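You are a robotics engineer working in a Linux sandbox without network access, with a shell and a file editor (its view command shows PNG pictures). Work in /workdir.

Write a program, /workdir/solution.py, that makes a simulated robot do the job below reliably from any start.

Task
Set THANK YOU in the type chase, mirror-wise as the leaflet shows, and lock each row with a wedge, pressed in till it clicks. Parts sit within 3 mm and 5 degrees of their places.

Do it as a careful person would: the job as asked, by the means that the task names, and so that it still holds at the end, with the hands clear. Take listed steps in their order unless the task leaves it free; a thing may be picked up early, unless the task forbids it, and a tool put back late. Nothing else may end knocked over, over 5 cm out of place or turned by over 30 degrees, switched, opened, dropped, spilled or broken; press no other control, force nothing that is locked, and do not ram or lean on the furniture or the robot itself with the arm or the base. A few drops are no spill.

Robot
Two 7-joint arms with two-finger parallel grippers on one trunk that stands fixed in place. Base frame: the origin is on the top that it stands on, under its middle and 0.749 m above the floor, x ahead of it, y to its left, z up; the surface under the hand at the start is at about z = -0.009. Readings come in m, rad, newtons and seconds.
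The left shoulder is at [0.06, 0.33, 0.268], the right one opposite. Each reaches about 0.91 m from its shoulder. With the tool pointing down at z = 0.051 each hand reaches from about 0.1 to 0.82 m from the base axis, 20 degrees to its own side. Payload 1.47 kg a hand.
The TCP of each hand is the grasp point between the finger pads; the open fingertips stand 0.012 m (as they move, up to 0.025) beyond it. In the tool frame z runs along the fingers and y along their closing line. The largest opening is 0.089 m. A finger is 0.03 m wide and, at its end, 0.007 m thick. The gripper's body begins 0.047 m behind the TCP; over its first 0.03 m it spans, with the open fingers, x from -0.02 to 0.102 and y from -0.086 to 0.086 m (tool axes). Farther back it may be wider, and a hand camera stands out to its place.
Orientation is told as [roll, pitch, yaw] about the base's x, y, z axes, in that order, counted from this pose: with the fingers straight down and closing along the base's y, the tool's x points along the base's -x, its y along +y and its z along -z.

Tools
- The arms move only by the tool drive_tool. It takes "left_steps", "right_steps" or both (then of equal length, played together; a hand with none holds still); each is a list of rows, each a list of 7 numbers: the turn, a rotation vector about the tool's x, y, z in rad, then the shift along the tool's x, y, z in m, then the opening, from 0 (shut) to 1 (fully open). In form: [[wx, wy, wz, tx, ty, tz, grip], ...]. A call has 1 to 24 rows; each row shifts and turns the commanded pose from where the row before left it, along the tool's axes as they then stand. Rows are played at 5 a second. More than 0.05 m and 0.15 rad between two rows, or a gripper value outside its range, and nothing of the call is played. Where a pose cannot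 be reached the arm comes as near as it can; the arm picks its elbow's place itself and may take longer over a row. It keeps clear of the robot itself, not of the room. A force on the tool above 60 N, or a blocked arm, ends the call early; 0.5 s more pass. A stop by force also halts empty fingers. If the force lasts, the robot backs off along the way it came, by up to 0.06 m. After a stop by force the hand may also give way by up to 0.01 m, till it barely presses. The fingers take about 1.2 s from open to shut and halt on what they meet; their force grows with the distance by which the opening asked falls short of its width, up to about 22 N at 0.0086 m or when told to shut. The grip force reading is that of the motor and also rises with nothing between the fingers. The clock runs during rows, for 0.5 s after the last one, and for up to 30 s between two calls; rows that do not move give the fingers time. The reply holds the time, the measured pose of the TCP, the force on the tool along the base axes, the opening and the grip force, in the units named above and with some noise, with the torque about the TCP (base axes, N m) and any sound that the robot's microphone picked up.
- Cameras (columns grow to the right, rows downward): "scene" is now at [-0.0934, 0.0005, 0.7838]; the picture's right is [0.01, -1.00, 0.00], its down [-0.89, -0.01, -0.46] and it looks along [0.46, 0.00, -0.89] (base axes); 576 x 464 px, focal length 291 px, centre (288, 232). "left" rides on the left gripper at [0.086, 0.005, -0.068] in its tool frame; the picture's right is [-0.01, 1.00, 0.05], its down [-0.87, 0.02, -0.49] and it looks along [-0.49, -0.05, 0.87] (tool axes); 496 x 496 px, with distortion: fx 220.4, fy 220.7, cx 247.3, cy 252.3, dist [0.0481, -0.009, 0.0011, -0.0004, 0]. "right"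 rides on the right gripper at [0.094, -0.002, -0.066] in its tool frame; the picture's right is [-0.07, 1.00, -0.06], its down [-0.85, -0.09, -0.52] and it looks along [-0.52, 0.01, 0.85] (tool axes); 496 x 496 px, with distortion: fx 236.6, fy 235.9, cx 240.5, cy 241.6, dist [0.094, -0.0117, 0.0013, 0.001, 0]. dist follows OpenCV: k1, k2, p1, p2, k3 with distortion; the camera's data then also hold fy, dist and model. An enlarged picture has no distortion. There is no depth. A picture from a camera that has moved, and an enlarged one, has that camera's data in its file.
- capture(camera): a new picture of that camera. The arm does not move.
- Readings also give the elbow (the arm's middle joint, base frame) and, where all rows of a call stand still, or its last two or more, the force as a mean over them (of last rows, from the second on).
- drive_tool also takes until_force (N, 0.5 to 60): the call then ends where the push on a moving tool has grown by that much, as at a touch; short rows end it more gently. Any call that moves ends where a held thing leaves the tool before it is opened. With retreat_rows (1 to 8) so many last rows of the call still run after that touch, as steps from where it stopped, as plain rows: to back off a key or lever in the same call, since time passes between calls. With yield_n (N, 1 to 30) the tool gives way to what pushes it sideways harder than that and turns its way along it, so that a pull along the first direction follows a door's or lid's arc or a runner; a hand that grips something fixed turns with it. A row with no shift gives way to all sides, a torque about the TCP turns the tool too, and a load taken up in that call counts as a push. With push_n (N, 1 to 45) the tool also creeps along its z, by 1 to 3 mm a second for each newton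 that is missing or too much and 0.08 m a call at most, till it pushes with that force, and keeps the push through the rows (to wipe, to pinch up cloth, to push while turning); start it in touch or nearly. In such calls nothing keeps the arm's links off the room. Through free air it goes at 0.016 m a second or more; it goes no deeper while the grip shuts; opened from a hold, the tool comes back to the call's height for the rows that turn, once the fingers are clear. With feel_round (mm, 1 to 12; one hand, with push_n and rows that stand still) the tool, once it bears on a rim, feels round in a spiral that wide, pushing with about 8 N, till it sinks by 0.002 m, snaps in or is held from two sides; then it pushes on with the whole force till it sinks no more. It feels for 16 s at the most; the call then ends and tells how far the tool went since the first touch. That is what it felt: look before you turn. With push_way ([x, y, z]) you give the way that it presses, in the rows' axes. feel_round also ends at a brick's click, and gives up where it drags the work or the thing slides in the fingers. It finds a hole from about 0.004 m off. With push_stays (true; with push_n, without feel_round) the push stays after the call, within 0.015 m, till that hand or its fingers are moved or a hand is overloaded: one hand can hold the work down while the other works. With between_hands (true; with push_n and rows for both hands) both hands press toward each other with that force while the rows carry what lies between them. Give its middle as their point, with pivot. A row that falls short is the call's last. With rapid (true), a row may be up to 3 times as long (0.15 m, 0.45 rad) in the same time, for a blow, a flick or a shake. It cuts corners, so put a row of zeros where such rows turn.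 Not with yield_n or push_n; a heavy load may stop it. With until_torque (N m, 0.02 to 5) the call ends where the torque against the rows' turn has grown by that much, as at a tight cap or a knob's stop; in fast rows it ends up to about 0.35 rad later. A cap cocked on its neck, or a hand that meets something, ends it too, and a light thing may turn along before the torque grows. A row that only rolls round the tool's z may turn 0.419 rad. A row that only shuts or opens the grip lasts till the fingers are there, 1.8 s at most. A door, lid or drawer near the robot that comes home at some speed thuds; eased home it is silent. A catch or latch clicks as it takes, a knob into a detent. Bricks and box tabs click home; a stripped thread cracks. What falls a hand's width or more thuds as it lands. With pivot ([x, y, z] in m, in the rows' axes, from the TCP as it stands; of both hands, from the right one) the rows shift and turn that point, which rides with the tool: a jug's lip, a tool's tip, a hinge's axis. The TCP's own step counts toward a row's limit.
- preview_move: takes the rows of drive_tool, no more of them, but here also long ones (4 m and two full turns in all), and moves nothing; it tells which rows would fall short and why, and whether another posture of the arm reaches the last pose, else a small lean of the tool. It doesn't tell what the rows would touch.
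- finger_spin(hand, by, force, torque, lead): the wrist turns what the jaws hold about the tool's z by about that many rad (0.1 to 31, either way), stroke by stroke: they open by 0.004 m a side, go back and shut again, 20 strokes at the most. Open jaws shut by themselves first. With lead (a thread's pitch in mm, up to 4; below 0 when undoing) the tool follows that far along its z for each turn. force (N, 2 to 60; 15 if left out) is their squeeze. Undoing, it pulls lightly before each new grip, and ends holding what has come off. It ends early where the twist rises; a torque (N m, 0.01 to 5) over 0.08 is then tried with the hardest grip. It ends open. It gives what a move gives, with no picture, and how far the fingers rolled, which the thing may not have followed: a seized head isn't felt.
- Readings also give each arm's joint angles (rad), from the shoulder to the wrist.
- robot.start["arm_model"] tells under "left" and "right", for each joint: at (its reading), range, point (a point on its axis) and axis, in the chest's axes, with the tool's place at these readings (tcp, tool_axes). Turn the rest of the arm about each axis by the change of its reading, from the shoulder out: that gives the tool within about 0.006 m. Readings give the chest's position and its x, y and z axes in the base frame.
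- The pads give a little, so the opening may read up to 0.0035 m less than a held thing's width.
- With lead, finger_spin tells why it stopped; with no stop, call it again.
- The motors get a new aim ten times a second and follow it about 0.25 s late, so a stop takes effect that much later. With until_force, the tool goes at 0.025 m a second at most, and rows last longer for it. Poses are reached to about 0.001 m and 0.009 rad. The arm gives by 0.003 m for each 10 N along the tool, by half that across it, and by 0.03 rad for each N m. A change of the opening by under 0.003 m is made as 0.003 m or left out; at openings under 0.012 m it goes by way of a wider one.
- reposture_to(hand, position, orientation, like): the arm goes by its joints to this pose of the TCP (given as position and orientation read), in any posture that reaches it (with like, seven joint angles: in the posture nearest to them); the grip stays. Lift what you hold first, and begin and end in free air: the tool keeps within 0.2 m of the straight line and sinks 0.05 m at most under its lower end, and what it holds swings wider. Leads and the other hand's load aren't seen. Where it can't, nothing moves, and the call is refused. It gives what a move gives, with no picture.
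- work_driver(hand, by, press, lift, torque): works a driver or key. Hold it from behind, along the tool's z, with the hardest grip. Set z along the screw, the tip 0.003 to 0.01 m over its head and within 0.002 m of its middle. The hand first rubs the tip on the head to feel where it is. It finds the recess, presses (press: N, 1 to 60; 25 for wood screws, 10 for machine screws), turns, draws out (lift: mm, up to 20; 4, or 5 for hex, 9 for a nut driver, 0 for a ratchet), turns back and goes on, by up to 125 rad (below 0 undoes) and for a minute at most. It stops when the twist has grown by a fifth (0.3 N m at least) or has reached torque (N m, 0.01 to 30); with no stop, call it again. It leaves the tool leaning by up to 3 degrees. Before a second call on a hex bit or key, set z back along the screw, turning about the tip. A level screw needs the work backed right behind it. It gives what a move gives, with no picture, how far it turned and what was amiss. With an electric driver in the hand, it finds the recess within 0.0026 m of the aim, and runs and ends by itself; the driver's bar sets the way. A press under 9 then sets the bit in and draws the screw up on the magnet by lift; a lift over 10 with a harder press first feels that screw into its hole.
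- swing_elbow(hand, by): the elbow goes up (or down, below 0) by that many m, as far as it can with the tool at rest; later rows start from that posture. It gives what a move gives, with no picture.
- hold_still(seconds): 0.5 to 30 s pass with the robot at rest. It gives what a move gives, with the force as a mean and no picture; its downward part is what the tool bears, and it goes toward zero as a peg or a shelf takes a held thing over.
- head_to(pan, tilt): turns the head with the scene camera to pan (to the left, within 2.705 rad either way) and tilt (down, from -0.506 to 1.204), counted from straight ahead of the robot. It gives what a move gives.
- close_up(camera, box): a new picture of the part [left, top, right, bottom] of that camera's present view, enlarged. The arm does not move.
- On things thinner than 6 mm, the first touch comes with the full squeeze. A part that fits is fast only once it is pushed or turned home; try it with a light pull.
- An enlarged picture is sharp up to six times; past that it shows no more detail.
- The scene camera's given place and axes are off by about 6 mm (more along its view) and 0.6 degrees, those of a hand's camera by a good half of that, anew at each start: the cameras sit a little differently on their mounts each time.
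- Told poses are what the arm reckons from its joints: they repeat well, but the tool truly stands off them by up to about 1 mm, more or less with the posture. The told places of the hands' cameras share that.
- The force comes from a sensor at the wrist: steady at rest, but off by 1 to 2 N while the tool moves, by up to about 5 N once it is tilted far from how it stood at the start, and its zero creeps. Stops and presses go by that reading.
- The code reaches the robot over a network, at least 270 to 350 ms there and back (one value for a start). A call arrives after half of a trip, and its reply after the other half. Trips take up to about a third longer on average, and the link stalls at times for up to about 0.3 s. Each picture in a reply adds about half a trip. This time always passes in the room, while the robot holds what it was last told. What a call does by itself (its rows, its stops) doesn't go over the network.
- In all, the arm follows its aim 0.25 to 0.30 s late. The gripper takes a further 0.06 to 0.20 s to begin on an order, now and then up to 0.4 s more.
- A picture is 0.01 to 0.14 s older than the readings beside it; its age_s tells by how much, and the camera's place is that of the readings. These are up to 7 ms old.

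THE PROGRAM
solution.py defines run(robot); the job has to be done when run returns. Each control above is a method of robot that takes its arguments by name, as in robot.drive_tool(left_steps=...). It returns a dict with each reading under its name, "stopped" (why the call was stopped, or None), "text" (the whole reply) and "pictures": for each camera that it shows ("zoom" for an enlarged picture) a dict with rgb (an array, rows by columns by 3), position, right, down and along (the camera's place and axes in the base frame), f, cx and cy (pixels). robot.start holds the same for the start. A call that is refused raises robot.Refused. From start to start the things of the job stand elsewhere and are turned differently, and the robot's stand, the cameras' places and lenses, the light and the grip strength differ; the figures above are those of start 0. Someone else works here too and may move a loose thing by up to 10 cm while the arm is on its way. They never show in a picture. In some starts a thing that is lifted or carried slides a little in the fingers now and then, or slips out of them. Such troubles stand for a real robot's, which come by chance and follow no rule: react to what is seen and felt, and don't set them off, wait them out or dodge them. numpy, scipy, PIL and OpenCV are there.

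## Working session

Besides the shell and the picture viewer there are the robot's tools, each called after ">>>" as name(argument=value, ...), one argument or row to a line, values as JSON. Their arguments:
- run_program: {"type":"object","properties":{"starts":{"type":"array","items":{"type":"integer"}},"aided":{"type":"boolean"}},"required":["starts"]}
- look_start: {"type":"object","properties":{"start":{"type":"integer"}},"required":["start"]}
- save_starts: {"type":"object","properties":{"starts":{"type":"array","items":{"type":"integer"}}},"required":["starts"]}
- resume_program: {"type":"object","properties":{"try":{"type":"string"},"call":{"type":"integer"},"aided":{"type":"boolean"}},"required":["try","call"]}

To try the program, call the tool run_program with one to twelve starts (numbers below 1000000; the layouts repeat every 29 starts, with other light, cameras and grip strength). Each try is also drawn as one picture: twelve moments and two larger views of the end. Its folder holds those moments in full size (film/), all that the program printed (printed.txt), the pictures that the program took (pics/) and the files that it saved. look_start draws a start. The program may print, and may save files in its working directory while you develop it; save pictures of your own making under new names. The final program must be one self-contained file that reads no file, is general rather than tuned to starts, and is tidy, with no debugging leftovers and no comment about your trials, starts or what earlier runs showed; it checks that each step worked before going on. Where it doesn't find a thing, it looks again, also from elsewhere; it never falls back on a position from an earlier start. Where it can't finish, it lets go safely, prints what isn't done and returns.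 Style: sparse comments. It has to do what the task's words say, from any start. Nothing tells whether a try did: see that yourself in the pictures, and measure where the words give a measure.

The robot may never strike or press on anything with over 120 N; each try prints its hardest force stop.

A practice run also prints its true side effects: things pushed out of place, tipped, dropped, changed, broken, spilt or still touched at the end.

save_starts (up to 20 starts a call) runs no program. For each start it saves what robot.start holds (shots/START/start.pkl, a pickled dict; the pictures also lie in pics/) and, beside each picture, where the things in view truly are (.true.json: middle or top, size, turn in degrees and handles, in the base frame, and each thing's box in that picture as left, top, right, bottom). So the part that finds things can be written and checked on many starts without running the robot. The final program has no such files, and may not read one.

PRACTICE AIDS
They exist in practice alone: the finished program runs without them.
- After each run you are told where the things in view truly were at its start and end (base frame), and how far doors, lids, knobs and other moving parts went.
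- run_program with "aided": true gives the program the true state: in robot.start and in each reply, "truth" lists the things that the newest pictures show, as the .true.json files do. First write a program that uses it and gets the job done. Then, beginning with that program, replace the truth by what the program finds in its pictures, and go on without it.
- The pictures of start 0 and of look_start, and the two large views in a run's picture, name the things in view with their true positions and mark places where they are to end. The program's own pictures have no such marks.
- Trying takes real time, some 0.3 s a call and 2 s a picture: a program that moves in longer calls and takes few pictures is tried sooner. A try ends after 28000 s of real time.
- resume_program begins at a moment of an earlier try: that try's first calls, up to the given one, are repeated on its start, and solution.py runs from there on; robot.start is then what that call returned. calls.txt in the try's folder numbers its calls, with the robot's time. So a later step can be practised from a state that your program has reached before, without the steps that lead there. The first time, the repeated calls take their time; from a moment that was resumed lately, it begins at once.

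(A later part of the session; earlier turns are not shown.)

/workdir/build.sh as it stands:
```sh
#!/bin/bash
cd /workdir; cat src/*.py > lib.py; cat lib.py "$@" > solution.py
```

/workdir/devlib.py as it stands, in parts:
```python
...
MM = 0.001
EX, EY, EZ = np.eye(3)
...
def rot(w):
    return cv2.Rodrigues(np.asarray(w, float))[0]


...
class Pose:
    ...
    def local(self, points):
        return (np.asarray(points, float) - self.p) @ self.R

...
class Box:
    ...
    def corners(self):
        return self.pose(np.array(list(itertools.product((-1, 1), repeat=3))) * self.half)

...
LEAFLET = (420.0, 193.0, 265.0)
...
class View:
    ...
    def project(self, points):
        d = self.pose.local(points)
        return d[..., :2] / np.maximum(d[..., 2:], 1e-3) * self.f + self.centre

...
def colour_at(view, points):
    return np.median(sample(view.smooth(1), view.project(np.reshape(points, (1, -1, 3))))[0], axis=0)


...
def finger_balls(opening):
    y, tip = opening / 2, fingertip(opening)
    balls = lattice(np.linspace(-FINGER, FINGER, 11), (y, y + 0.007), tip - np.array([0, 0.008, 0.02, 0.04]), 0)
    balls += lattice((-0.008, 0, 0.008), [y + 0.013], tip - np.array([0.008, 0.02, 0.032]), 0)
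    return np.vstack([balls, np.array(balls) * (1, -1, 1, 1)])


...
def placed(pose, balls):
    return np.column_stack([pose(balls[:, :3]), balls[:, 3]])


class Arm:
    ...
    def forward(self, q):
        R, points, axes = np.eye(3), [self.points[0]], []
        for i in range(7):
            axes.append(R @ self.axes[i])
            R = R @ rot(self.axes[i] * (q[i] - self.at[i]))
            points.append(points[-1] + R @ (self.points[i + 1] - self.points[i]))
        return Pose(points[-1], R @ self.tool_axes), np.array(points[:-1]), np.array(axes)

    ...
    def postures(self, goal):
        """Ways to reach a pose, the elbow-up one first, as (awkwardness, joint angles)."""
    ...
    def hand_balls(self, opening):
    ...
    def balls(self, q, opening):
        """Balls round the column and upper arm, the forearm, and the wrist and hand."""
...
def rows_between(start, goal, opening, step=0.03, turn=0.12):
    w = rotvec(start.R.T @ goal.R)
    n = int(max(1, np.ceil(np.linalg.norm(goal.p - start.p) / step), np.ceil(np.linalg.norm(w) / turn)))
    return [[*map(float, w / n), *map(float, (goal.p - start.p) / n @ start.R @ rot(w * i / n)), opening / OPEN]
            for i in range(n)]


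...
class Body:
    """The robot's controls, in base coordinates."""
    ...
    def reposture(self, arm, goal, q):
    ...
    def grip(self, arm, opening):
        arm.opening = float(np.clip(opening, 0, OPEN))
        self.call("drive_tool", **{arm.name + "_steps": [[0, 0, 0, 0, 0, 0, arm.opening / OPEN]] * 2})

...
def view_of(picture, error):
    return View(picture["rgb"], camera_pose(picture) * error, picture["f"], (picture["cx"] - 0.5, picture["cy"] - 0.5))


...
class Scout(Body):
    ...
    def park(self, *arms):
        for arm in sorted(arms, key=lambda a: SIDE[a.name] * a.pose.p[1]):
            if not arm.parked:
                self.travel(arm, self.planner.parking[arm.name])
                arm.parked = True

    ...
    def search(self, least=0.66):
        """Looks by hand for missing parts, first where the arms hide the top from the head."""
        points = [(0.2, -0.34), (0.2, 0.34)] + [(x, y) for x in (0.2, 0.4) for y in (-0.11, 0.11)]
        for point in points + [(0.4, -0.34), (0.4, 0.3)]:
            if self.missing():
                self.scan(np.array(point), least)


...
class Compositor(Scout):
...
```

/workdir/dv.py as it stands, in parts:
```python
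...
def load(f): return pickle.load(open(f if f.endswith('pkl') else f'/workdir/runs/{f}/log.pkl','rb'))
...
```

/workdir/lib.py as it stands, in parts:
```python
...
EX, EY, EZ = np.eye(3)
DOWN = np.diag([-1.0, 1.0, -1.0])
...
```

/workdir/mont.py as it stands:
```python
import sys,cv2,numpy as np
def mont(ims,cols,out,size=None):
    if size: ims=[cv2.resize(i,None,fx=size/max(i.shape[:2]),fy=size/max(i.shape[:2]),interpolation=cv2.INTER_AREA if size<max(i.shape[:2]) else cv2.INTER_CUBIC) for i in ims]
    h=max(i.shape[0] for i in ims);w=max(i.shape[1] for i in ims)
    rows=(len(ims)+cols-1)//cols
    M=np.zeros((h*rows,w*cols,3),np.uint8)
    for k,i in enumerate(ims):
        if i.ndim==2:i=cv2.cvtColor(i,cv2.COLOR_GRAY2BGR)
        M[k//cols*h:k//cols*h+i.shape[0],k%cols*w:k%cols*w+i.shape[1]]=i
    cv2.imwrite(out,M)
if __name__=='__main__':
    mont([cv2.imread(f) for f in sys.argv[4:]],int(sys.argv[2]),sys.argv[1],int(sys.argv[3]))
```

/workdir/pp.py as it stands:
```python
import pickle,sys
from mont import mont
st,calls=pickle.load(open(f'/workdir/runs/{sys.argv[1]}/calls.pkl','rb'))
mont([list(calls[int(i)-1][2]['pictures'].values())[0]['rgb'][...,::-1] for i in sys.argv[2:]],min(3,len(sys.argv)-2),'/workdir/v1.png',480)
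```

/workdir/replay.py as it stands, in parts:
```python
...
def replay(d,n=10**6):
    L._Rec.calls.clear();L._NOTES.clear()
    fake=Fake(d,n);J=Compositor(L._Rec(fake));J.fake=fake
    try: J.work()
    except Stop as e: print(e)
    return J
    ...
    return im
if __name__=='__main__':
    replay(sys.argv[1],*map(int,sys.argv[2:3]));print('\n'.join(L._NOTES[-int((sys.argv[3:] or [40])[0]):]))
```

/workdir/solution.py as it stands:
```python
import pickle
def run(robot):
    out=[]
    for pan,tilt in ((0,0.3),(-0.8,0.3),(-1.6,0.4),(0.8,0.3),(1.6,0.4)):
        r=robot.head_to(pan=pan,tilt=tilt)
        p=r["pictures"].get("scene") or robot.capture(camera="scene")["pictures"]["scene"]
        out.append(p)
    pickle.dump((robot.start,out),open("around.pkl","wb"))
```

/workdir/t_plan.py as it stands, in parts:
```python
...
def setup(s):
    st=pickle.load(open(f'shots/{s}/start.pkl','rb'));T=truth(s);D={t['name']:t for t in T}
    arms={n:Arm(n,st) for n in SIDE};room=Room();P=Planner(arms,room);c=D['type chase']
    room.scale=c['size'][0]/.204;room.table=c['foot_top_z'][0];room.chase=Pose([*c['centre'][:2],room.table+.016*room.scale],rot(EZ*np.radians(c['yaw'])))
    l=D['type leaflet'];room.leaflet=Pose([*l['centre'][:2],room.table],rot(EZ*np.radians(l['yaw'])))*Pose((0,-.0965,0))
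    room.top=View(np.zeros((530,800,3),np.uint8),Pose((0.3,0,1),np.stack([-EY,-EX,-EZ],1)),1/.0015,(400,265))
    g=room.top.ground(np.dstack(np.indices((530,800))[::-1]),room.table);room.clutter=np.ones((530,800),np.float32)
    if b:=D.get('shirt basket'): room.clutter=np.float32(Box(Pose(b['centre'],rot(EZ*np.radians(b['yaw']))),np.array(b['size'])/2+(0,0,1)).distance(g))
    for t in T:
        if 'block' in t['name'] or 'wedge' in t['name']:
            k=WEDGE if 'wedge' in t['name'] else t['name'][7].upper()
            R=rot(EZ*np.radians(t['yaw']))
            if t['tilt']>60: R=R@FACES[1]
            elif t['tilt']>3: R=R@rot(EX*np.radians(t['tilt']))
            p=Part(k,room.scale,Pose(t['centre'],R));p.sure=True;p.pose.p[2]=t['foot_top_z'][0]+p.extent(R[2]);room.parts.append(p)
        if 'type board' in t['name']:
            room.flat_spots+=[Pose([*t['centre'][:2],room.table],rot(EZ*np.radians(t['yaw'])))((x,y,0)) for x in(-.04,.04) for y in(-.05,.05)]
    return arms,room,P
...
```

View /workdir/v1.png

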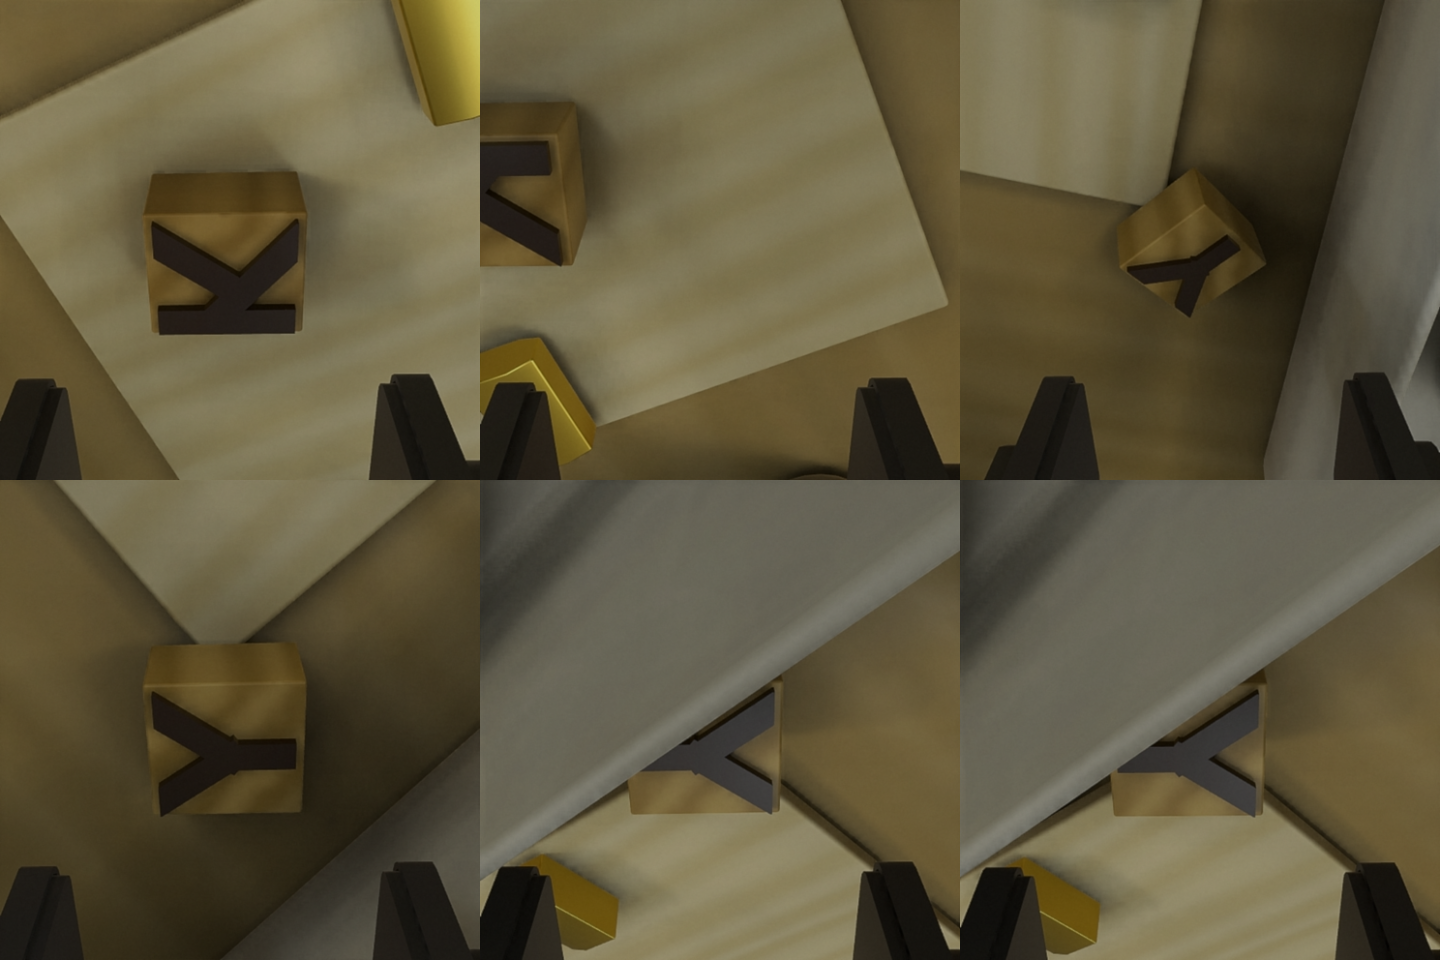

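```bash
cd /workdir && cat > cm.py <<'E'
from replay import *
def clutter_img(J):
    R=J.room;top=R.top;im=top.rgb[...,::-1].copy()
    cs,_=cv2.findContours(np.uint8(R.clutter<0),cv2.RETR_LIST,cv2.CHAIN_APPROX_NONE);cv2.drawContours(im,cs,-1,(0,0,255),1)
    T={t['name']:t for r in [J.fake.start]+[c[2] for c in J.fake.calls[:12] if isinstance(c[2],dict)] for t in r.get('truth',[])}
    for n in ('shirt basket','type leaflet'):
        t=T[n];b=Box(Pose(t['centre'],rot(EZ*np.radians(t['yaw']))),np.array(t['size'])/2).corners()[[0,2,6,4]];b[:,2]=R.table
        cv2.polylines(im,[top.project(b).astype(np.int32)],True,(0,255,0),1)
    if R.leaflet is not None:
        w,d,h=np.array(LEAFLET)*MM
        cv2.polylines(im,[top.project(R.leaflet([(-w/2,0,0),(w/2,0,0),(w/2,d,0),(-w/2,d,0)])).astype(np.int32)],True,(255,0,0),1)
    return im
if __name__=='__main__':
    mont([clutter_img(replay(d,44)) for d in sys.argv[1:]],2,'v1.png')
E
python3 cm.py 012_start8 012_start3 012_start12 012_start4
```

```text
end
end
end
end
```

View /workdir/v1.png

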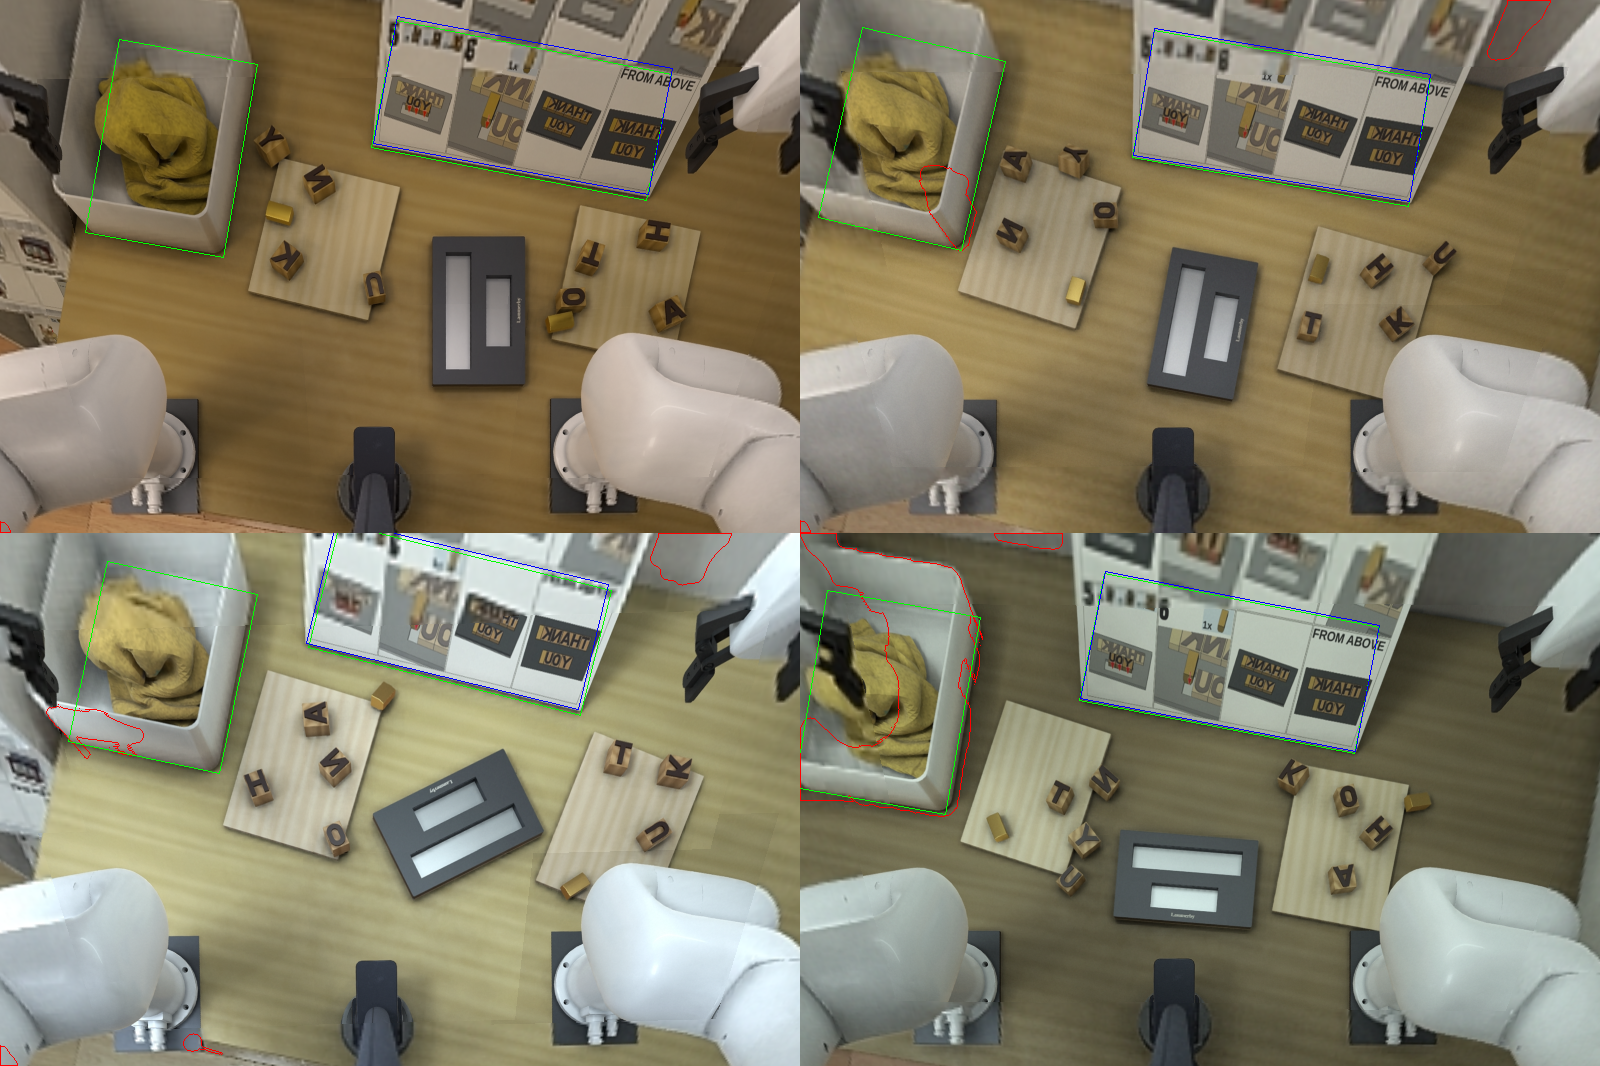

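```bash
cd /workdir && ls shots | tr '\n' ' '; cat > t1.py <<'E'
from replay import *
import json,glob
def truth(s):
    T={}
    for f in glob.glob(f'/workdir/shots/{s}/pics/*.true.json'):
        for t in json.load(open(f))['things']: T[t['name']]=t
    return T
for s in range(21):
    T=truth(s);P=lambda n:Pose(T[n]['centre'],rot(EZ*np.radians(T[n]['yaw'])))
    L=P('type leaflet')
    o=f"{s:2d} L {L.p[:2]} {T['type leaflet']['yaw']:.0f} {T['type leaflet']['size']}"
    for n in ('shirt basket','left type board'):
        if n in T: o+=f" | {(L.local(T[n]['centre'])[:2]*1e3).round()} {T[n]['yaw']-T['type leaflet']['yaw']:.0f} {T[n]['size']}"
    print(o,[n for n in T if not any(k in n for k in('letter','type','wedge','shirt'))])
E
python3 t1.py
```

```text
0 1 10 11 12 13 14 15 16 17 18 19 2 20 29 3 30 33 34 37 4 41 42 44 49 5 58 59 6 62 63 7 70 71 73 78 8 87 88 9 92  0 L [0.6  0.03] -79 [0.42, 0.193, 0.265] | [-185. -259.] 5 [0.175, 0.221, 0.008] []
 1 L [0.52 0.04] -99 [0.42, 0.193, 0.265] | [-443. -134.] 88 [0.288, 0.212, 0.09] | [-210. -258.] -5 [0.172, 0.234, 0.008] []
 2 L [ 0.55 -0.03] -95 [0.42, 0.193, 0.265] | [-475. -145.] 91 [0.31, 0.226, 0.086] | [-236. -236.] -2 [0.191, 0.216, 0.008] []
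 3 L [ 0.56 -0.16] -100 [0.42, 0.193, 0.265] | [-324. -244.] -8 [0.185, 0.222, 0.008] []
 4 L [ 0.54 -0.08] -101 [0.42, 0.193, 0.265] | [-493. -155.] 91 [0.3, 0.232, 0.081] | [-253. -241.] -7 [0.167, 0.224, 0.008] []
 5 L [0.59 0.  ] -79 [0.42, 0.193, 0.265] | [-477. -148.] 90 [0.309, 0.236, 0.092] | [-226. -245.] -5 [0.191, 0.215, 0.008] []
 6 L [0.54 0.06] -90 [0.42, 0.193, 0.265] | [-397. -175.] 92 [0.269, 0.207, 0.083] | [-142. -271.] 3 [0.169, 0.238, 0.008] []
 7 L [ 0.54 -0.02] -90 [0.42, 0.193, 0.265] | [-179. -241.] -2 [0.168, 0.233, 0.008] []
 8 L [ 0.57 -0.22] -101 [0.42, 0.193, 0.265] | [-504. -156.] 91 [0.294, 0.211, 0.089] | [-253. -250.] -3 [0.184, 0.204, 0.008] []
 9 L [0.57 0.17] -80 [0.42, 0.193, 0.265] | [-361. -174.] 91 [0.294, 0.233, 0.091] | [-124. -267.] -5 [0.193, 0.224, 0.009] []
10 L [ 0.53 -0.01] -97 [0.42, 0.193, 0.265] | [-205. -241.] -5 [0.177, 0.204, 0.008] []
11 L [0.56 0.02] -93 [0.42, 0.193, 0.265] | [-435. -177.] 94 [0.298, 0.237, 0.085] | [-179. -274.] 8 [0.176, 0.22, 0.008] []
12 L [ 0.61 -0.13] -104 [0.42, 0.193, 0.265] | [-173. -272.] -3 [0.178, 0.238, 0.008] []
13 L [ 0.52 -0.05] -82 [0.42, 0.193, 0.265] | [-246. -248.] -9 [0.168, 0.213, 0.008] []
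14 L [0.54 0.02] -94 [0.42, 0.193, 0.265] | [-161. -281.] 0 [0.194, 0.212, 0.008] []
15 L [0.57 0.  ] -86 [0.42, 0.193, 0.265] | [-462. -183.] 92 [0.285, 0.212, 0.081] | [-234. -280.] 2 [0.171, 0.216, 0.008] []
16 L [ 0.62 -0.02] -82 [0.42, 0.193, 0.265] | [-214. -248.] -3 [0.187, 0.222, 0.008] []
17 L [0.62 0.06] -76 [0.42, 0.193, 0.265] | [-244. -269.] -4 [0.175, 0.203, 0.008] []
18 L [ 0.56 -0.11] -92 [0.42, 0.193, 0.265] | [-473. -165.] 89 [0.304, 0.231, 0.081] | [-240. -272.] -5 [0.167, 0.229, 0.008] []
19 L [ 0.64 -0.14] -93 [0.42, 0.193, 0.265] | [-567. -177.] 91 [0.29, 0.204, 0.08] | [-335. -266.] -11 [0.175, 0.229, 0.008] []
20 L [ 0.52 -0.17] -96 [0.42, 0.193, 0.265] | [-283. -261.] 1 [0.192, 0.208, 0.008] []
```

```bash
cd /workdir && cat > sc.py <<'E'
from replay import *
import json,glob,os
def truth(s):
    T={}
    for f in glob.glob(f'/workdir/shots/{s}/pics/*.true.json'):
        for t in json.load(open(f))['things']: T[t['name']]=t
    return T
def TP(t): return Pose(t['centre'],rot(EZ*np.radians(t['yaw'])))
COL=[(0.06,0.33*side,z) for side in (1,-1) for z in np.linspace(0.15,0.3,12)]
def scenes(shots=True,runs=True):
    if shots:
      for s in sorted(map(int,os.listdir('/workdir/shots'))):
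        st=pickle.load(open(f'/workdir/shots/{s}/start.pkl','rb'));v=view_of(st['pictures']['scene'],Pose())
        yield str(s),[v],colour_at(v,COL),truth(s),st
    if runs:
      for f in sorted(glob.glob('/workdir/runs/*/calls.pkl')):
        st,calls=pickle.load(open(f,'rb'))
        i=[j for j,c in enumerate(calls) if c[0]=='capture']
        if not i: continue
        vs=[view_of(list(c[2]['pictures'].values())[0],Pose()) for c in calls[i[0]:i[0]+7]]
        T={t['name']:t for r in [c[2] for c in calls[:60][::-1] if isinstance(c[2],dict)]+[st] for t in r.get('truth',[])}
        if T: yield f.split('/')[3],vs,colour_at(vs[0],COL),T,st
E
cat > t1.py <<'E'
from sc import *
for name,vs,white,T,st in scenes():
    if 'shirt basket' not in T: continue
    v=vs[0];W=lambda pts:(colour_at(v,pts)-white)[1:].sum()
    b=T['shirt basket'];B=TP(b);h=np.array(b['size'])/2
    L=TP(T['type leaflet']);bd=TP(T['left type board']);z=T['type chase']['foot_top_z'][0]
    g=np.linspace(-1,1,9)
    print(f"{name:12s} bench {W([(x,y,z) for x in np.linspace(0,.4,9) for y in np.linspace(-.2,.2,9)]):.2f} board {W(bd([(x*.07,y*.09,0.004) for x in g for y in g])):.2f} "
      f"side {W(B([(x*.11,-h[1]+.004,-.02) for x in g])):.2f} front {W(B([(-h[0]+.004,x*.04-.04,-.02) for x in g])):.2f} leaf {W(L([(x*.2,-.08,-.118) for x in g])):.2f} ")
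E
python3 t1.py
```

```text
1            bench 0.44 board 0.26 side 0.16 front -0.11 leaf 0.05 
2            bench 0.44 board 0.28 side 0.47 front 0.21 leaf 0.09 
4            bench 0.38 board 0.28 side 0.20 front 0.10 leaf 0.10 
5            bench 0.38 board 0.29 side 0.17 front 0.11 leaf 0.08 
6            bench 0.56 board 0.38 side 0.22 front 0.23 leaf 0.14 
8            bench 0.54 board 0.30 side 0.14 front 0.20 leaf 0.06 
9            bench 0.35 board 0.30 side 0.35 front 0.29 leaf 0.14 
11           bench 0.43 board 0.32 side 0.26 front 0.43 leaf 0.15 
15           bench 0.47 board 0.38 side 0.25 front 0.10 leaf 0.08 
18           bench 0.54 board 0.36 side 0.29 front 0.16 leaf 0.13 
19           bench 0.49 board 0.31 side 0.21 front 0.14 leaf 0.10 
29           bench 0.51 board 0.29 side 0.20 front 0.15 leaf 0.10 
30           bench 0.34 board 0.20 side 0.15 front -0.01 leaf 0.05 
33           bench 0.48 board 0.28 side 0.21 front 0.12 leaf 0.11 
34           bench 0.49 board 0.31 side 0.20 front 0.19 leaf 0.10 
37           bench 0.44 board 0.32 side 0.19 front 0.17 leaf 0.09 
44           bench 0.50 board 0.30 side 0.21 front 0.14 leaf 0.09 
59           bench 0.40 board 0.25 side 0.17 front -0.00 leaf 0.07 
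62           bench 0.54 board 0.27 side 0.21 front 0.24 leaf 0.09 
63           bench 0.41 board 0.33 side 0.25 front 0.17 leaf 0.11 
70           bench 0.40 board 0.25 side 0.17 front 0.07 leaf 0.06 
73           bench 0.58 board 0.31 side 0.17 front 0.29 leaf 0.08 
88           bench 0.40 board 0.23 side 0.19 front -0.16 leaf 0.03 
92           bench 0.55 board 0.31 side 0.27 front 0.03 leaf 0.08 Traceback (most recent call last):
  File "/workdir/t1.py", line 2, in <module>
    for name,vs,white,T,st in scenes():
                              ~~~~~~^^
  File "/workdir/sc.py", line 20, in scenes
    vs=[view_of(list(c[2]['pictures'].values())[0],Pose()) for c in calls[i[0]:i[0]+7]]
                ~~~~~~~~~~~~~~~~~~~~~~~~~~~~~~~^^^
IndexError: list index out of range
```

```bash
cd /workdir && python3 cc.py 012_start20 252-256 q; python3 pp.py 012_start20 248 253; cat > t1.py <<'E'
from replay import *
J=replay('012_start20',0)
calls=J.fake.calls
arm=J.arms['right']
for i in (252,254,255):
    r=calls[i-1][2];q=np.array(r['right_joint angles'])
    u,f,h=arm.balls(q,r['right_grip_width'])
    G=np.linalg.norm(h[:,None,:3]-u[:,:3],axis=-1)-h[:,3:]-u[:,3]
    a,b=np.unravel_index(G.argmin(),G.shape);print(G.min(),arm.forward(q)[0].local(h[a,:3])*1e3,u[b],r['right_grip_width'],r['right_orientation'])
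print(calls[254][2]['text'][-500:])
E
python3 t1.py
```

```text
252 repos right [ 0.178 -0.37   0.094] like [-0.47 -0.57  0.    2.96  0.08  1.27  0.12] -> [ 177.5 -369.1   94.7] q [-0.46 -0.56 -0.02  2.96  0.08  1.27  0.12]
253 close right 
254 drive right 7 rows [ 8.6  1.5 29.5] g44 f4.0 -> [ 171.3 -366.    64.8] q [-0.45 -0.48 -0.02  3.01  0.09  1.13  0.11]
255 drive right 7 rows [ 8.   0.1 30. ] g44 f4.0 -> [ 168.2 -364.    52.9] q [-0.45 -0.44 -0.02  3.03  0.09  1.07  0.11]
256 drive right 6 rows [-13.2  -0.  -22.9] g44 f15.0 -> [ 168.2 -363.4   79.1] q [-0.65 -0.57  0.22  3.    0.2   1.23  0.02]
end
0.030852064943047014 [-11.    26.85  18.  ] [ 0.06 -0.33  0.1   0.06] 0.0437 [0.0, -0.522, 2.508]
0.022955651451529044 [-11.    26.85  18.  ] [ 0.06 -0.33  0.06  0.06] 0.0437 [-0.002, -0.524, 2.503]
0.020867559163155733 [-11.    26.85  18.  ] [ 0.06 -0.33  0.03  0.06] 0.0437 [-0.002, -0.524, 2.503]
, 0.0]
right_grip_width: 0.0437
right_grip_force: 0.0
right_joint angles: [-0.449, -0.443, -0.021, 3.032, 0.091, 1.07, 0.11]
right_elbow: [-0.011, -0.2969, 0.555]
right hand out of reach, approached as far as the arm can: row 4 (row 4: the arm would meet the robot's body; short by 0.004 m and 0.0 rad)
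right joints allow a turn about the tool's z of: [0.0, -0.698]
chest position: [0.0001, -0.0001, 0.2679]
chest axes: [[1.0, 0.0, 0.0], [0.0, 1.0, 0.0], [0.0, 0.0, 1.0]]
head pan, tilt: [0.0, 1.051]
```

View /workdir/v1.png

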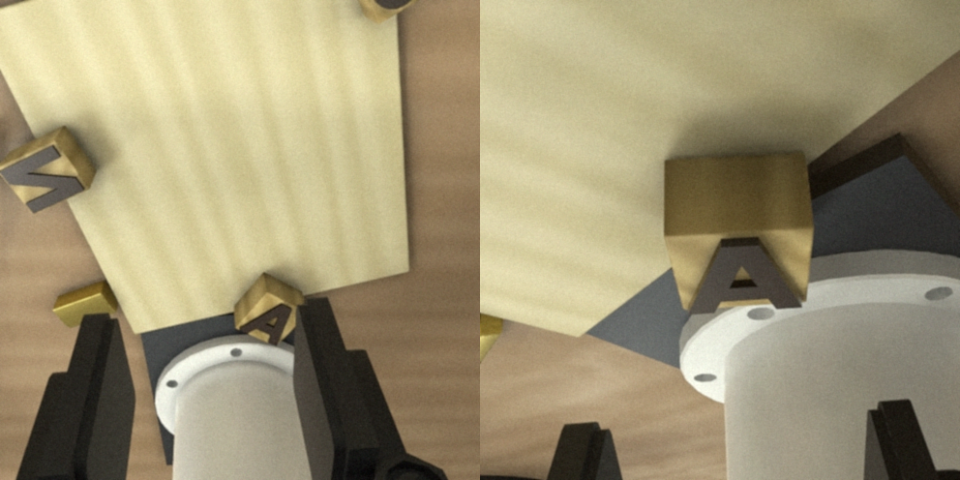

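```bash
cd /workdir && cat > dev/probe.py <<'E'
def run(robot):
    J = Compositor(robot)
    arm = J.arms["right"]
    J.park(*J.arms.values())
    rng = np.random.default_rng(int(abs(robot.start["left_position"][0]) * 1e4))
    out = []
    for az in (-0.6, -0.2, 0.2, 0.6, 1.0, 1.4):
        for flip in (0, np.pi):
            radial = rot(EZ * az) @ EX
            base = arm.points[0] * (1, 1, 0)
            tool = Pose(base + radial * 0.22 + EZ * 0.14, rot(EZ * (az + flip + 0.01)) @ DOWN)
            try: J.reposture(arm, tool, next(arm.postures(tool))[1])
            except (Trouble, StopIteration) as e: print(az, flip, e); continue
            for opening in (0.03, 0.044):
                J.grip(arm, opening)
                for _ in range(22 if flip else 10):
                    a = az + rng.uniform(-0.2, 0.2); radial = rot(EZ * a) @ EX
                    lean = rng.choice([0, 0.26, 0.52, 0.79, 1.05] if flip else [0, 0.15, 0.26]); d = a + rng.uniform(-1, 1) * (0.9 if flip else 1.7)
                    R = rot(EZ * d) @ rot(EY * lean) @ rot(EZ * flip) @ DOWN
                    z = rng.uniform(0.025, 0.045)
                    p0, p1 = Pose(base + radial * 0.178 + EZ * z, R), Pose(base + radial * 0.09 + EZ * z, R)
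                    rows = rows_between(arm.aim, p0, opening, 1, 4) + rows_between(p0, p1, opening, 0.00401)
                    r = robot.preview_move(right_steps=rows)
                    out.append((opening, lean, a, d, flip, p0.p, p1.p, R, r["text"], arm.q))
    _pk.dump((robot.start, out), open("probe.pkl", "wb"))
    print(len(out))
E
./build.sh dev/log.py dev/probe.py
```

```text
(no output)
```

>>> run_program(
  starts=[17],
  aided=true,
)

```text
start 17: the program ran to its end; ended at 215 s after 422 calls; force stops 0; side effects: none; picture: runs/014_start17/film.png
truly, at the start (base frame, m): type chase middle [0.381, 0.018, 0.001], turned -92.0 degrees; letter t block middle [0.332, -0.202, 0.013], turned -35.0 degrees; letter h block middle [0.301, 0.249, 0.013], turned -104.0 degrees; letter a block middle [0.449, -0.27, 0.013], turned -46.0 degrees; letter n block middle [0.435, -0.144, 0.013], turned -146.0 degrees; letter k block middle [0.337, 0.316, 0.013], turned 46.0 degrees; letter y block middle [0.408, 0.223, 0.013], turned 21.0 degrees; letter o block middle [0.305, 0.165, 0.013], turned -46.0 degrees; letter u block middle [0.516, -0.23, 0.013], turned -134.0 degrees; locking wedge middle [0.23, 0.138, 0.008], turned -114.0 degrees; locking wedge middle [0.41, -0.223, 0.008], turned 92.0 degrees; type leaflet middle [0.625, 0.064, 0.125], turned -76.0 degrees; right type board middle [0.416, -0.221, -0.003], turned -71.0 degrees; left type board middle [0.305, 0.236, -0.003], turned -80.0 degrees
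truly, at the end (base frame, m): type chase middle [0.381, 0.018, 0.001], turned -92.0 degrees; letter t block middle [0.332, -0.202, 0.013], turned -35.0 degrees; letter h block middle [0.301, 0.249, 0.013], turned -104.0 degrees; letter a block middle [0.449, -0.27, 0.013], turned -46.0 degrees; letter n block middle [0.435, -0.144, 0.013], turned -146.0 degrees; letter k block middle [0.337, 0.316, 0.013], turned 46.0 degrees; letter y block middle [0.408, 0.223, 0.013], turned 21.0 degrees; letter o block middle [0.305, 0.165, 0.013], turned -46.0 degrees; letter u block middle [0.516, -0.23, 0.013], turned -134.0 degrees; locking wedge middle [0.23, 0.138, 0.008], turned -114.0 degrees; locking wedge middle [0.41, -0.223, 0.008], turned 92.0 degrees; yellow star t-shirt middle [0.342, 0.499, 0.028], its own corners (two of the hem, then the upper outer ends) [[0.364, 0.423, -0.002], [0.34, 0.491, -0.002], [0.427, 0.569, -0.003], [0.28, 0.429, -0.003]], the middle of its top edge [0.346, 0.586, 0.001], 20% lying open; shirt basket middle [0.352, 0.498, 0.035], turned 13.0 degrees; left type board middle [0.305, 0.236, -0.003], turned -80.0 degrees; right type board middle [0.416, -0.221, -0.003], turned -71.0 degrees
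384
```

```bash
cd /workdir && cat > t1.py <<'E'
from replay import *
import re,collections
st,out=pickle.load(open('runs/014_start17/probe.pkl','rb'))
C=collections.Counter()
for o in out:
    C[re.sub(r'[-\d.]+','#',o[8])[:150]]+=1
for k,v in C.most_common(8): print(v,k)
print(out[25][8][:900])
E
python3 t1.py
```

```text
60 right hand would fall short: row #, #, #, #, #, #, #, #, #, #, #, #, #, #, #, #, #, #, #, #, #, #, # (row #: the arm would meet the robot's body; shor
43 right hand would fall short: row #, #, #, #, # (row #: the arm would meet the robot's body; short by # m and # rad; no clear posture reaches the last 
39 right hand would fall short: row #, #, #, #, #, #, #, #, #, #, #, #, #, #, #, #, #, #, #, #, #, # (row #: the arm would meet the robot's body; short b
34 right hand would fall short: row #, #, #, #, #, # (row #: the arm would meet the robot's body; short by # m and # rad; no clear posture reaches the la
34 right hand would fall short: row #, #, #, # (row #: the arm would meet the robot's body; short by # m and # rad; no clear posture reaches the last pos
21 right hand would fall short: row #, #, # (row #: the arm would meet the robot's body; short by # m and # rad; no clear posture reaches the last pose f
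21 right hand would fall short: row #, #, #, #, #, #, #, #, #, #, #, #, #, #, #, #, #, #, #, # (row #: joint #, # at its end (# is at the shoulder); shor
15 right hand would fall short: row #, #, #, #, #, #, # (row #: the arm would meet the robot's body; short by # m and # rad; no clear posture reaches the
right hand would fall short: row 2, 3, 4, 5, 6, 7, 8, 9, 10, 11, 12, 13, 14, 15, 16, 17, 18, 19, 20, 21, 22, 23 (row 2: the arm would meet the robot's body; short by 0.004 m and 0.0 rad; no clear posture reaches the last pose from here)
```

```bash
cd /workdir && cat > t1.py <<'E'
from replay import *
import re,collections
st,out=pickle.load(open('runs/014_start17/probe.pkl','rb'))
B=Body(type('R',(),dict(start=st)));arm=B.arms['right']
D=[]
for opening,lean,a,d,flip,p0,p1,R,text,q in out:
    m=re.search(r'\(row (\d+): ([^;]*);',text)
    if not m: D.append((opening,lean,a,d,flip,None,'ok'));continue
    k=int(m.group(1));D.append((opening,lean,a,d,flip,Pose(p0+(p1-p0)*(k-1.5)/22,R) if k>1 else None,m.group(2)[:22]))
pickle.dump(D,open('probeD.pkl','wb'))
base=arm.points[0]*(1,1,0);print(base)
for flip in (0,np.pi):
  for lean in (0,0.15,0.26,0.52,0.79,1.05):
    S=[x for x in D if x[1]==lean and x[4]==flip]
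    if not S: continue
    print('flip',round(flip),'lean',lean,collections.Counter((x[6],x[5] is None) for x in S).most_common())
    o=[]
    for x in sorted(S,key=lambda x:x[3]-x[2]):
        if x[5] is None or 'meet' not in x[6]: continue
        P=x[5];fb=P(finger_balls(x[0])[:,:3]);hb=placed(P,arm.hand_balls(x[0]))
        rr=np.hypot(*(hb[:,:2]-base[:2]).T)-hb[:,3]
        o.append(f"{np.degrees(x[3]-x[2]):.0f}:{np.hypot(*(P.p-base)[:2])*1e3:.0f}/{np.hypot(*(fb-base)[:,:2].T).min()*1e3:.0f}/{rr.min()*1e3:.0f}")
    print('  ',' '.join(o[::2]))
E
python3 t1.py
```

```text
[ 0.06 -0.33  0.  ]
flip 0 lean 0 [(('the arm would meet the', True), 39), (('joint 4 at its end (1 ', False), 1)]
   
flip 0 lean 0.15 [(('the arm would meet the', True), 12), (('the arm would meet the', False), 11), (('joint 4, 7 at its end ', False), 7), (('joint 4 at its end (1 ', False), 6)]
   -11:168/146/69 25:172/146/78 51:164/135/103 55:164/129/110 58:156/121/101 69:156/126/96
flip 0 lean 0.26 [(('the arm would meet the', False), 20), (('the arm would meet the', True), 15), (('joint 4, 7 at its end ', False), 8), (('joint 4 at its end (1 ', False), 1)]
   -21:156/127/75 -17:152/126/68 -9:144/121/54 -5:148/126/56 -0:144/123/51 13:152/127/60 20:152/124/64 25:144/113/60 77:148/118/85 85:156/127/89
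flip 3 lean 0 [(('the arm would meet the', False), 38), (('joint 2, 4 at its end ', False), 20), (('joint 4 at its end (1 ', False), 2)]
   -50:176/144/122 -48:176/149/126 -47:176/144/124 -38:176/150/120 -34:176/151/118 -24:176/151/114 -19:176/154/113 -17:176/154/113 -10:176/157/113 -3:176/160/114 0:176/161/114 4:176/160/114 12:176/157/113 14:176/155/113 22:176/154/114 38:176/150/120 41:176/150/121 47:176/149/125 51:176/149/124
flip 3 lean 0.26 [(('the arm would meet the', False), 40), (('joint 2, 4 at its end ', False), 6), (('joint 4 at its end (1 ', False), 4)]
   -51:128/92/89 -50:124/88/85 -44:124/89/86 -36:112/78/72 -27:108/79/67 -24:108/78/67 -21:112/84/71 -18:112/86/71 -9:104/82/64 0:104/83/66 2:108/87/70 6:104/82/65 17:108/82/67 22:108/80/67 25:108/80/67 33:108/75/68 34:112/79/72 39:116/81/77 45:112/76/74 48:120/89/82
flip 3 lean 0.52 [(('the arm would meet the', False), 58), (('ok', True), 7)]
   -52:104/71/78 -48:108/74/84 -40:104/70/84 -37:112/78/93 -35:112/75/92 -27:100/67/82 -25:92/60/75 -18:100/70/84 -10:100/73/86 -4:100/76/87 -2:96/73/83 -2:96/71/83 0:96/71/84 1:100/75/88 14:108/79/93 15:100/71/85 17:104/74/88 20:104/72/88 23:104/71/87 26:96/63/79 32:112/78/94 36:104/70/85 38:108/74/89 40:112/74/90 43:116/78/92 44:108/70/84 45:116/77/91 49:104/70/80 50:116/77/88
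flip 3 lean 0.79 [(('the arm would meet the', False), 44), (('the arm would meet the', True), 2), (('ok', True), 1)]
   -51:112/72/90 -51:120/80/98 -43:112/76/97 -40:100/64/87 -31:104/66/95 -29:116/78/107 -28:100/64/93 -22:108/74/104 -21:108/74/104 -16:104/71/102 -11:112/81/113 -11:104/74/106 -5:92/65/98 -3:108/79/112 3:92/64/96 16:112/80/111 19:100/67/98 24:116/81/111 32:100/64/91 44:104/68/89 48:108/73/91 50:112/72/91
flip 3 lean 1.05 [(('the arm would meet the', False), 42)]
   -50:120/80/104 -45:108/72/98 -38:120/80/112 -35:112/72/106 -31:104/66/101 -28:112/74/111 -24:116/81/117 -23:104/68/106 -20:108/74/112 -16:112/79/117 -13:112/81/120 -8:92/64/103 0:96/71/111 5:112/82/121 15:100/68/107 18:96/63/101 21:104/69/107 25:116/80/116 30:100/62/98 44:104/64/93 47:108/68/95
```

```bash
cd /workdir && cat > t1.py <<'E'
from replay import *
D=pickle.load(open('probeD.pkl','rb'));base=np.array([.06,-.33,0])
im=np.full((700,1400,3),255,np.uint8)
def px(p,k): return (int(350+700*k-p[1]*3500),int(450-p[0]*3500))
for k in (0,1):
    for r in (0.063,0.08): cv2.circle(im,px((0,0),k),int(r*3500),(200,200,200),1)
for x in D:
    if x[5] is None or 'meet' not in x[6] or x[4]==0 or x[1]<0.2: continue
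    fb=x[5](finger_balls(x[0])[:,:3])-base;p=fb[np.hypot(*fb[:,:2].T).argmin()]
    c={0.26:(255,0,0),0.52:(0,160,0),0.79:(0,0,255),1.05:(0,0,0)}[x[1]]
    cv2.circle(im,px(p,0),3,c,-1 if x[0]>0.04 else 1)
    cv2.circle(im,(int(700+np.hypot(*p[:2])*6000),int(650-p[2]*6000)),3,c,-1 if x[0]>0.04 else 1)
for r in range(50,100,10): cv2.putText(im,f'|{r}',(700+r*6-3,680),0,.5,(0,0,0))
for z in range(0,80,10): cv2.putText(im,f'{z}-',(930,655-z*6),0,.5,(0,0,0))
cv2.imwrite('v1.png',im)
E
python3 t1.py
```

```text
(no output)
```

View /workdir/v1.png

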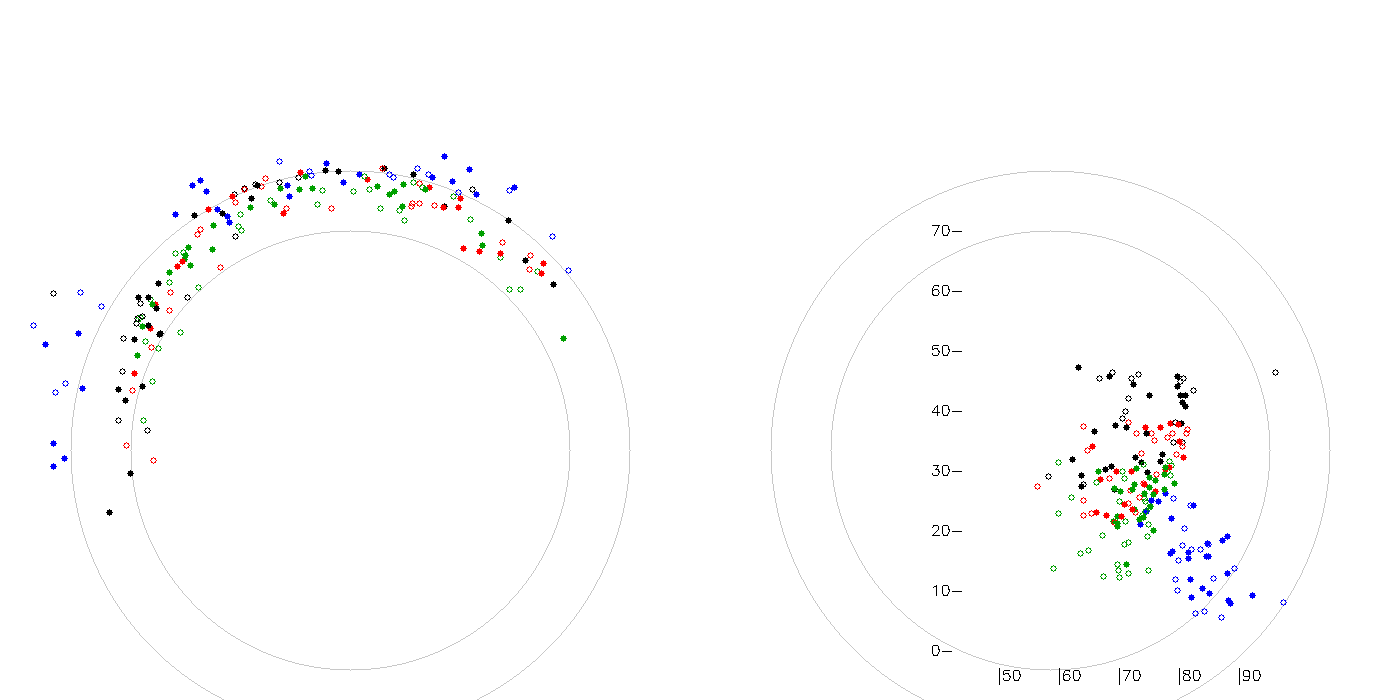

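```bash
cd /workdir && sed -i "s/        if not i: continue/        if not i or not all(c[0]=='close_up' for c in calls[i[0]+1:i[0]+7]): continue/" sc.py && cat > t1.py <<'E'
from sc import *
st,out=pickle.load(open('runs/013_start1/around.pkl','rb'))
T={t['name']:t for t in st['truth']}
print(T['type leaflet'])
ims=[]
w,d,h=np.array(LEAFLET)*MM
L=TP(T['type leaflet'])*Pose((0,-d/2,-h/2))
for p in (st['pictures']['scene'],out[0]):
    v=view_of(p,Pose());im=cv2.resize(v.rgb[...,::-1],None,fx=3,fy=3,interpolation=cv2.INTER_CUBIC)
    uv=v.project(L([(-w/2,0,0),(w/2,0,0),(w/2,d,h),(-w/2,d,h)]))*3+1
    cv2.polylines(im,[uv.astype(np.int32)],True,(0,255,0),1)
    c=uv.mean(0).astype(int);ims.append(im[max(0,c[1]-260):c[1]+260,c[0]-330:c[0]+330])
mont(ims,2,'v1.png')
E
python3 t1.py
```

```text
{'name': 'type leaflet', 'centre': [0.516, 0.039, 0.125], 'size': [0.42, 0.193, 0.265], 'yaw': -99.0, 'tilt': 0, 'foot_top_z': [-0.008, 0.257]}
```

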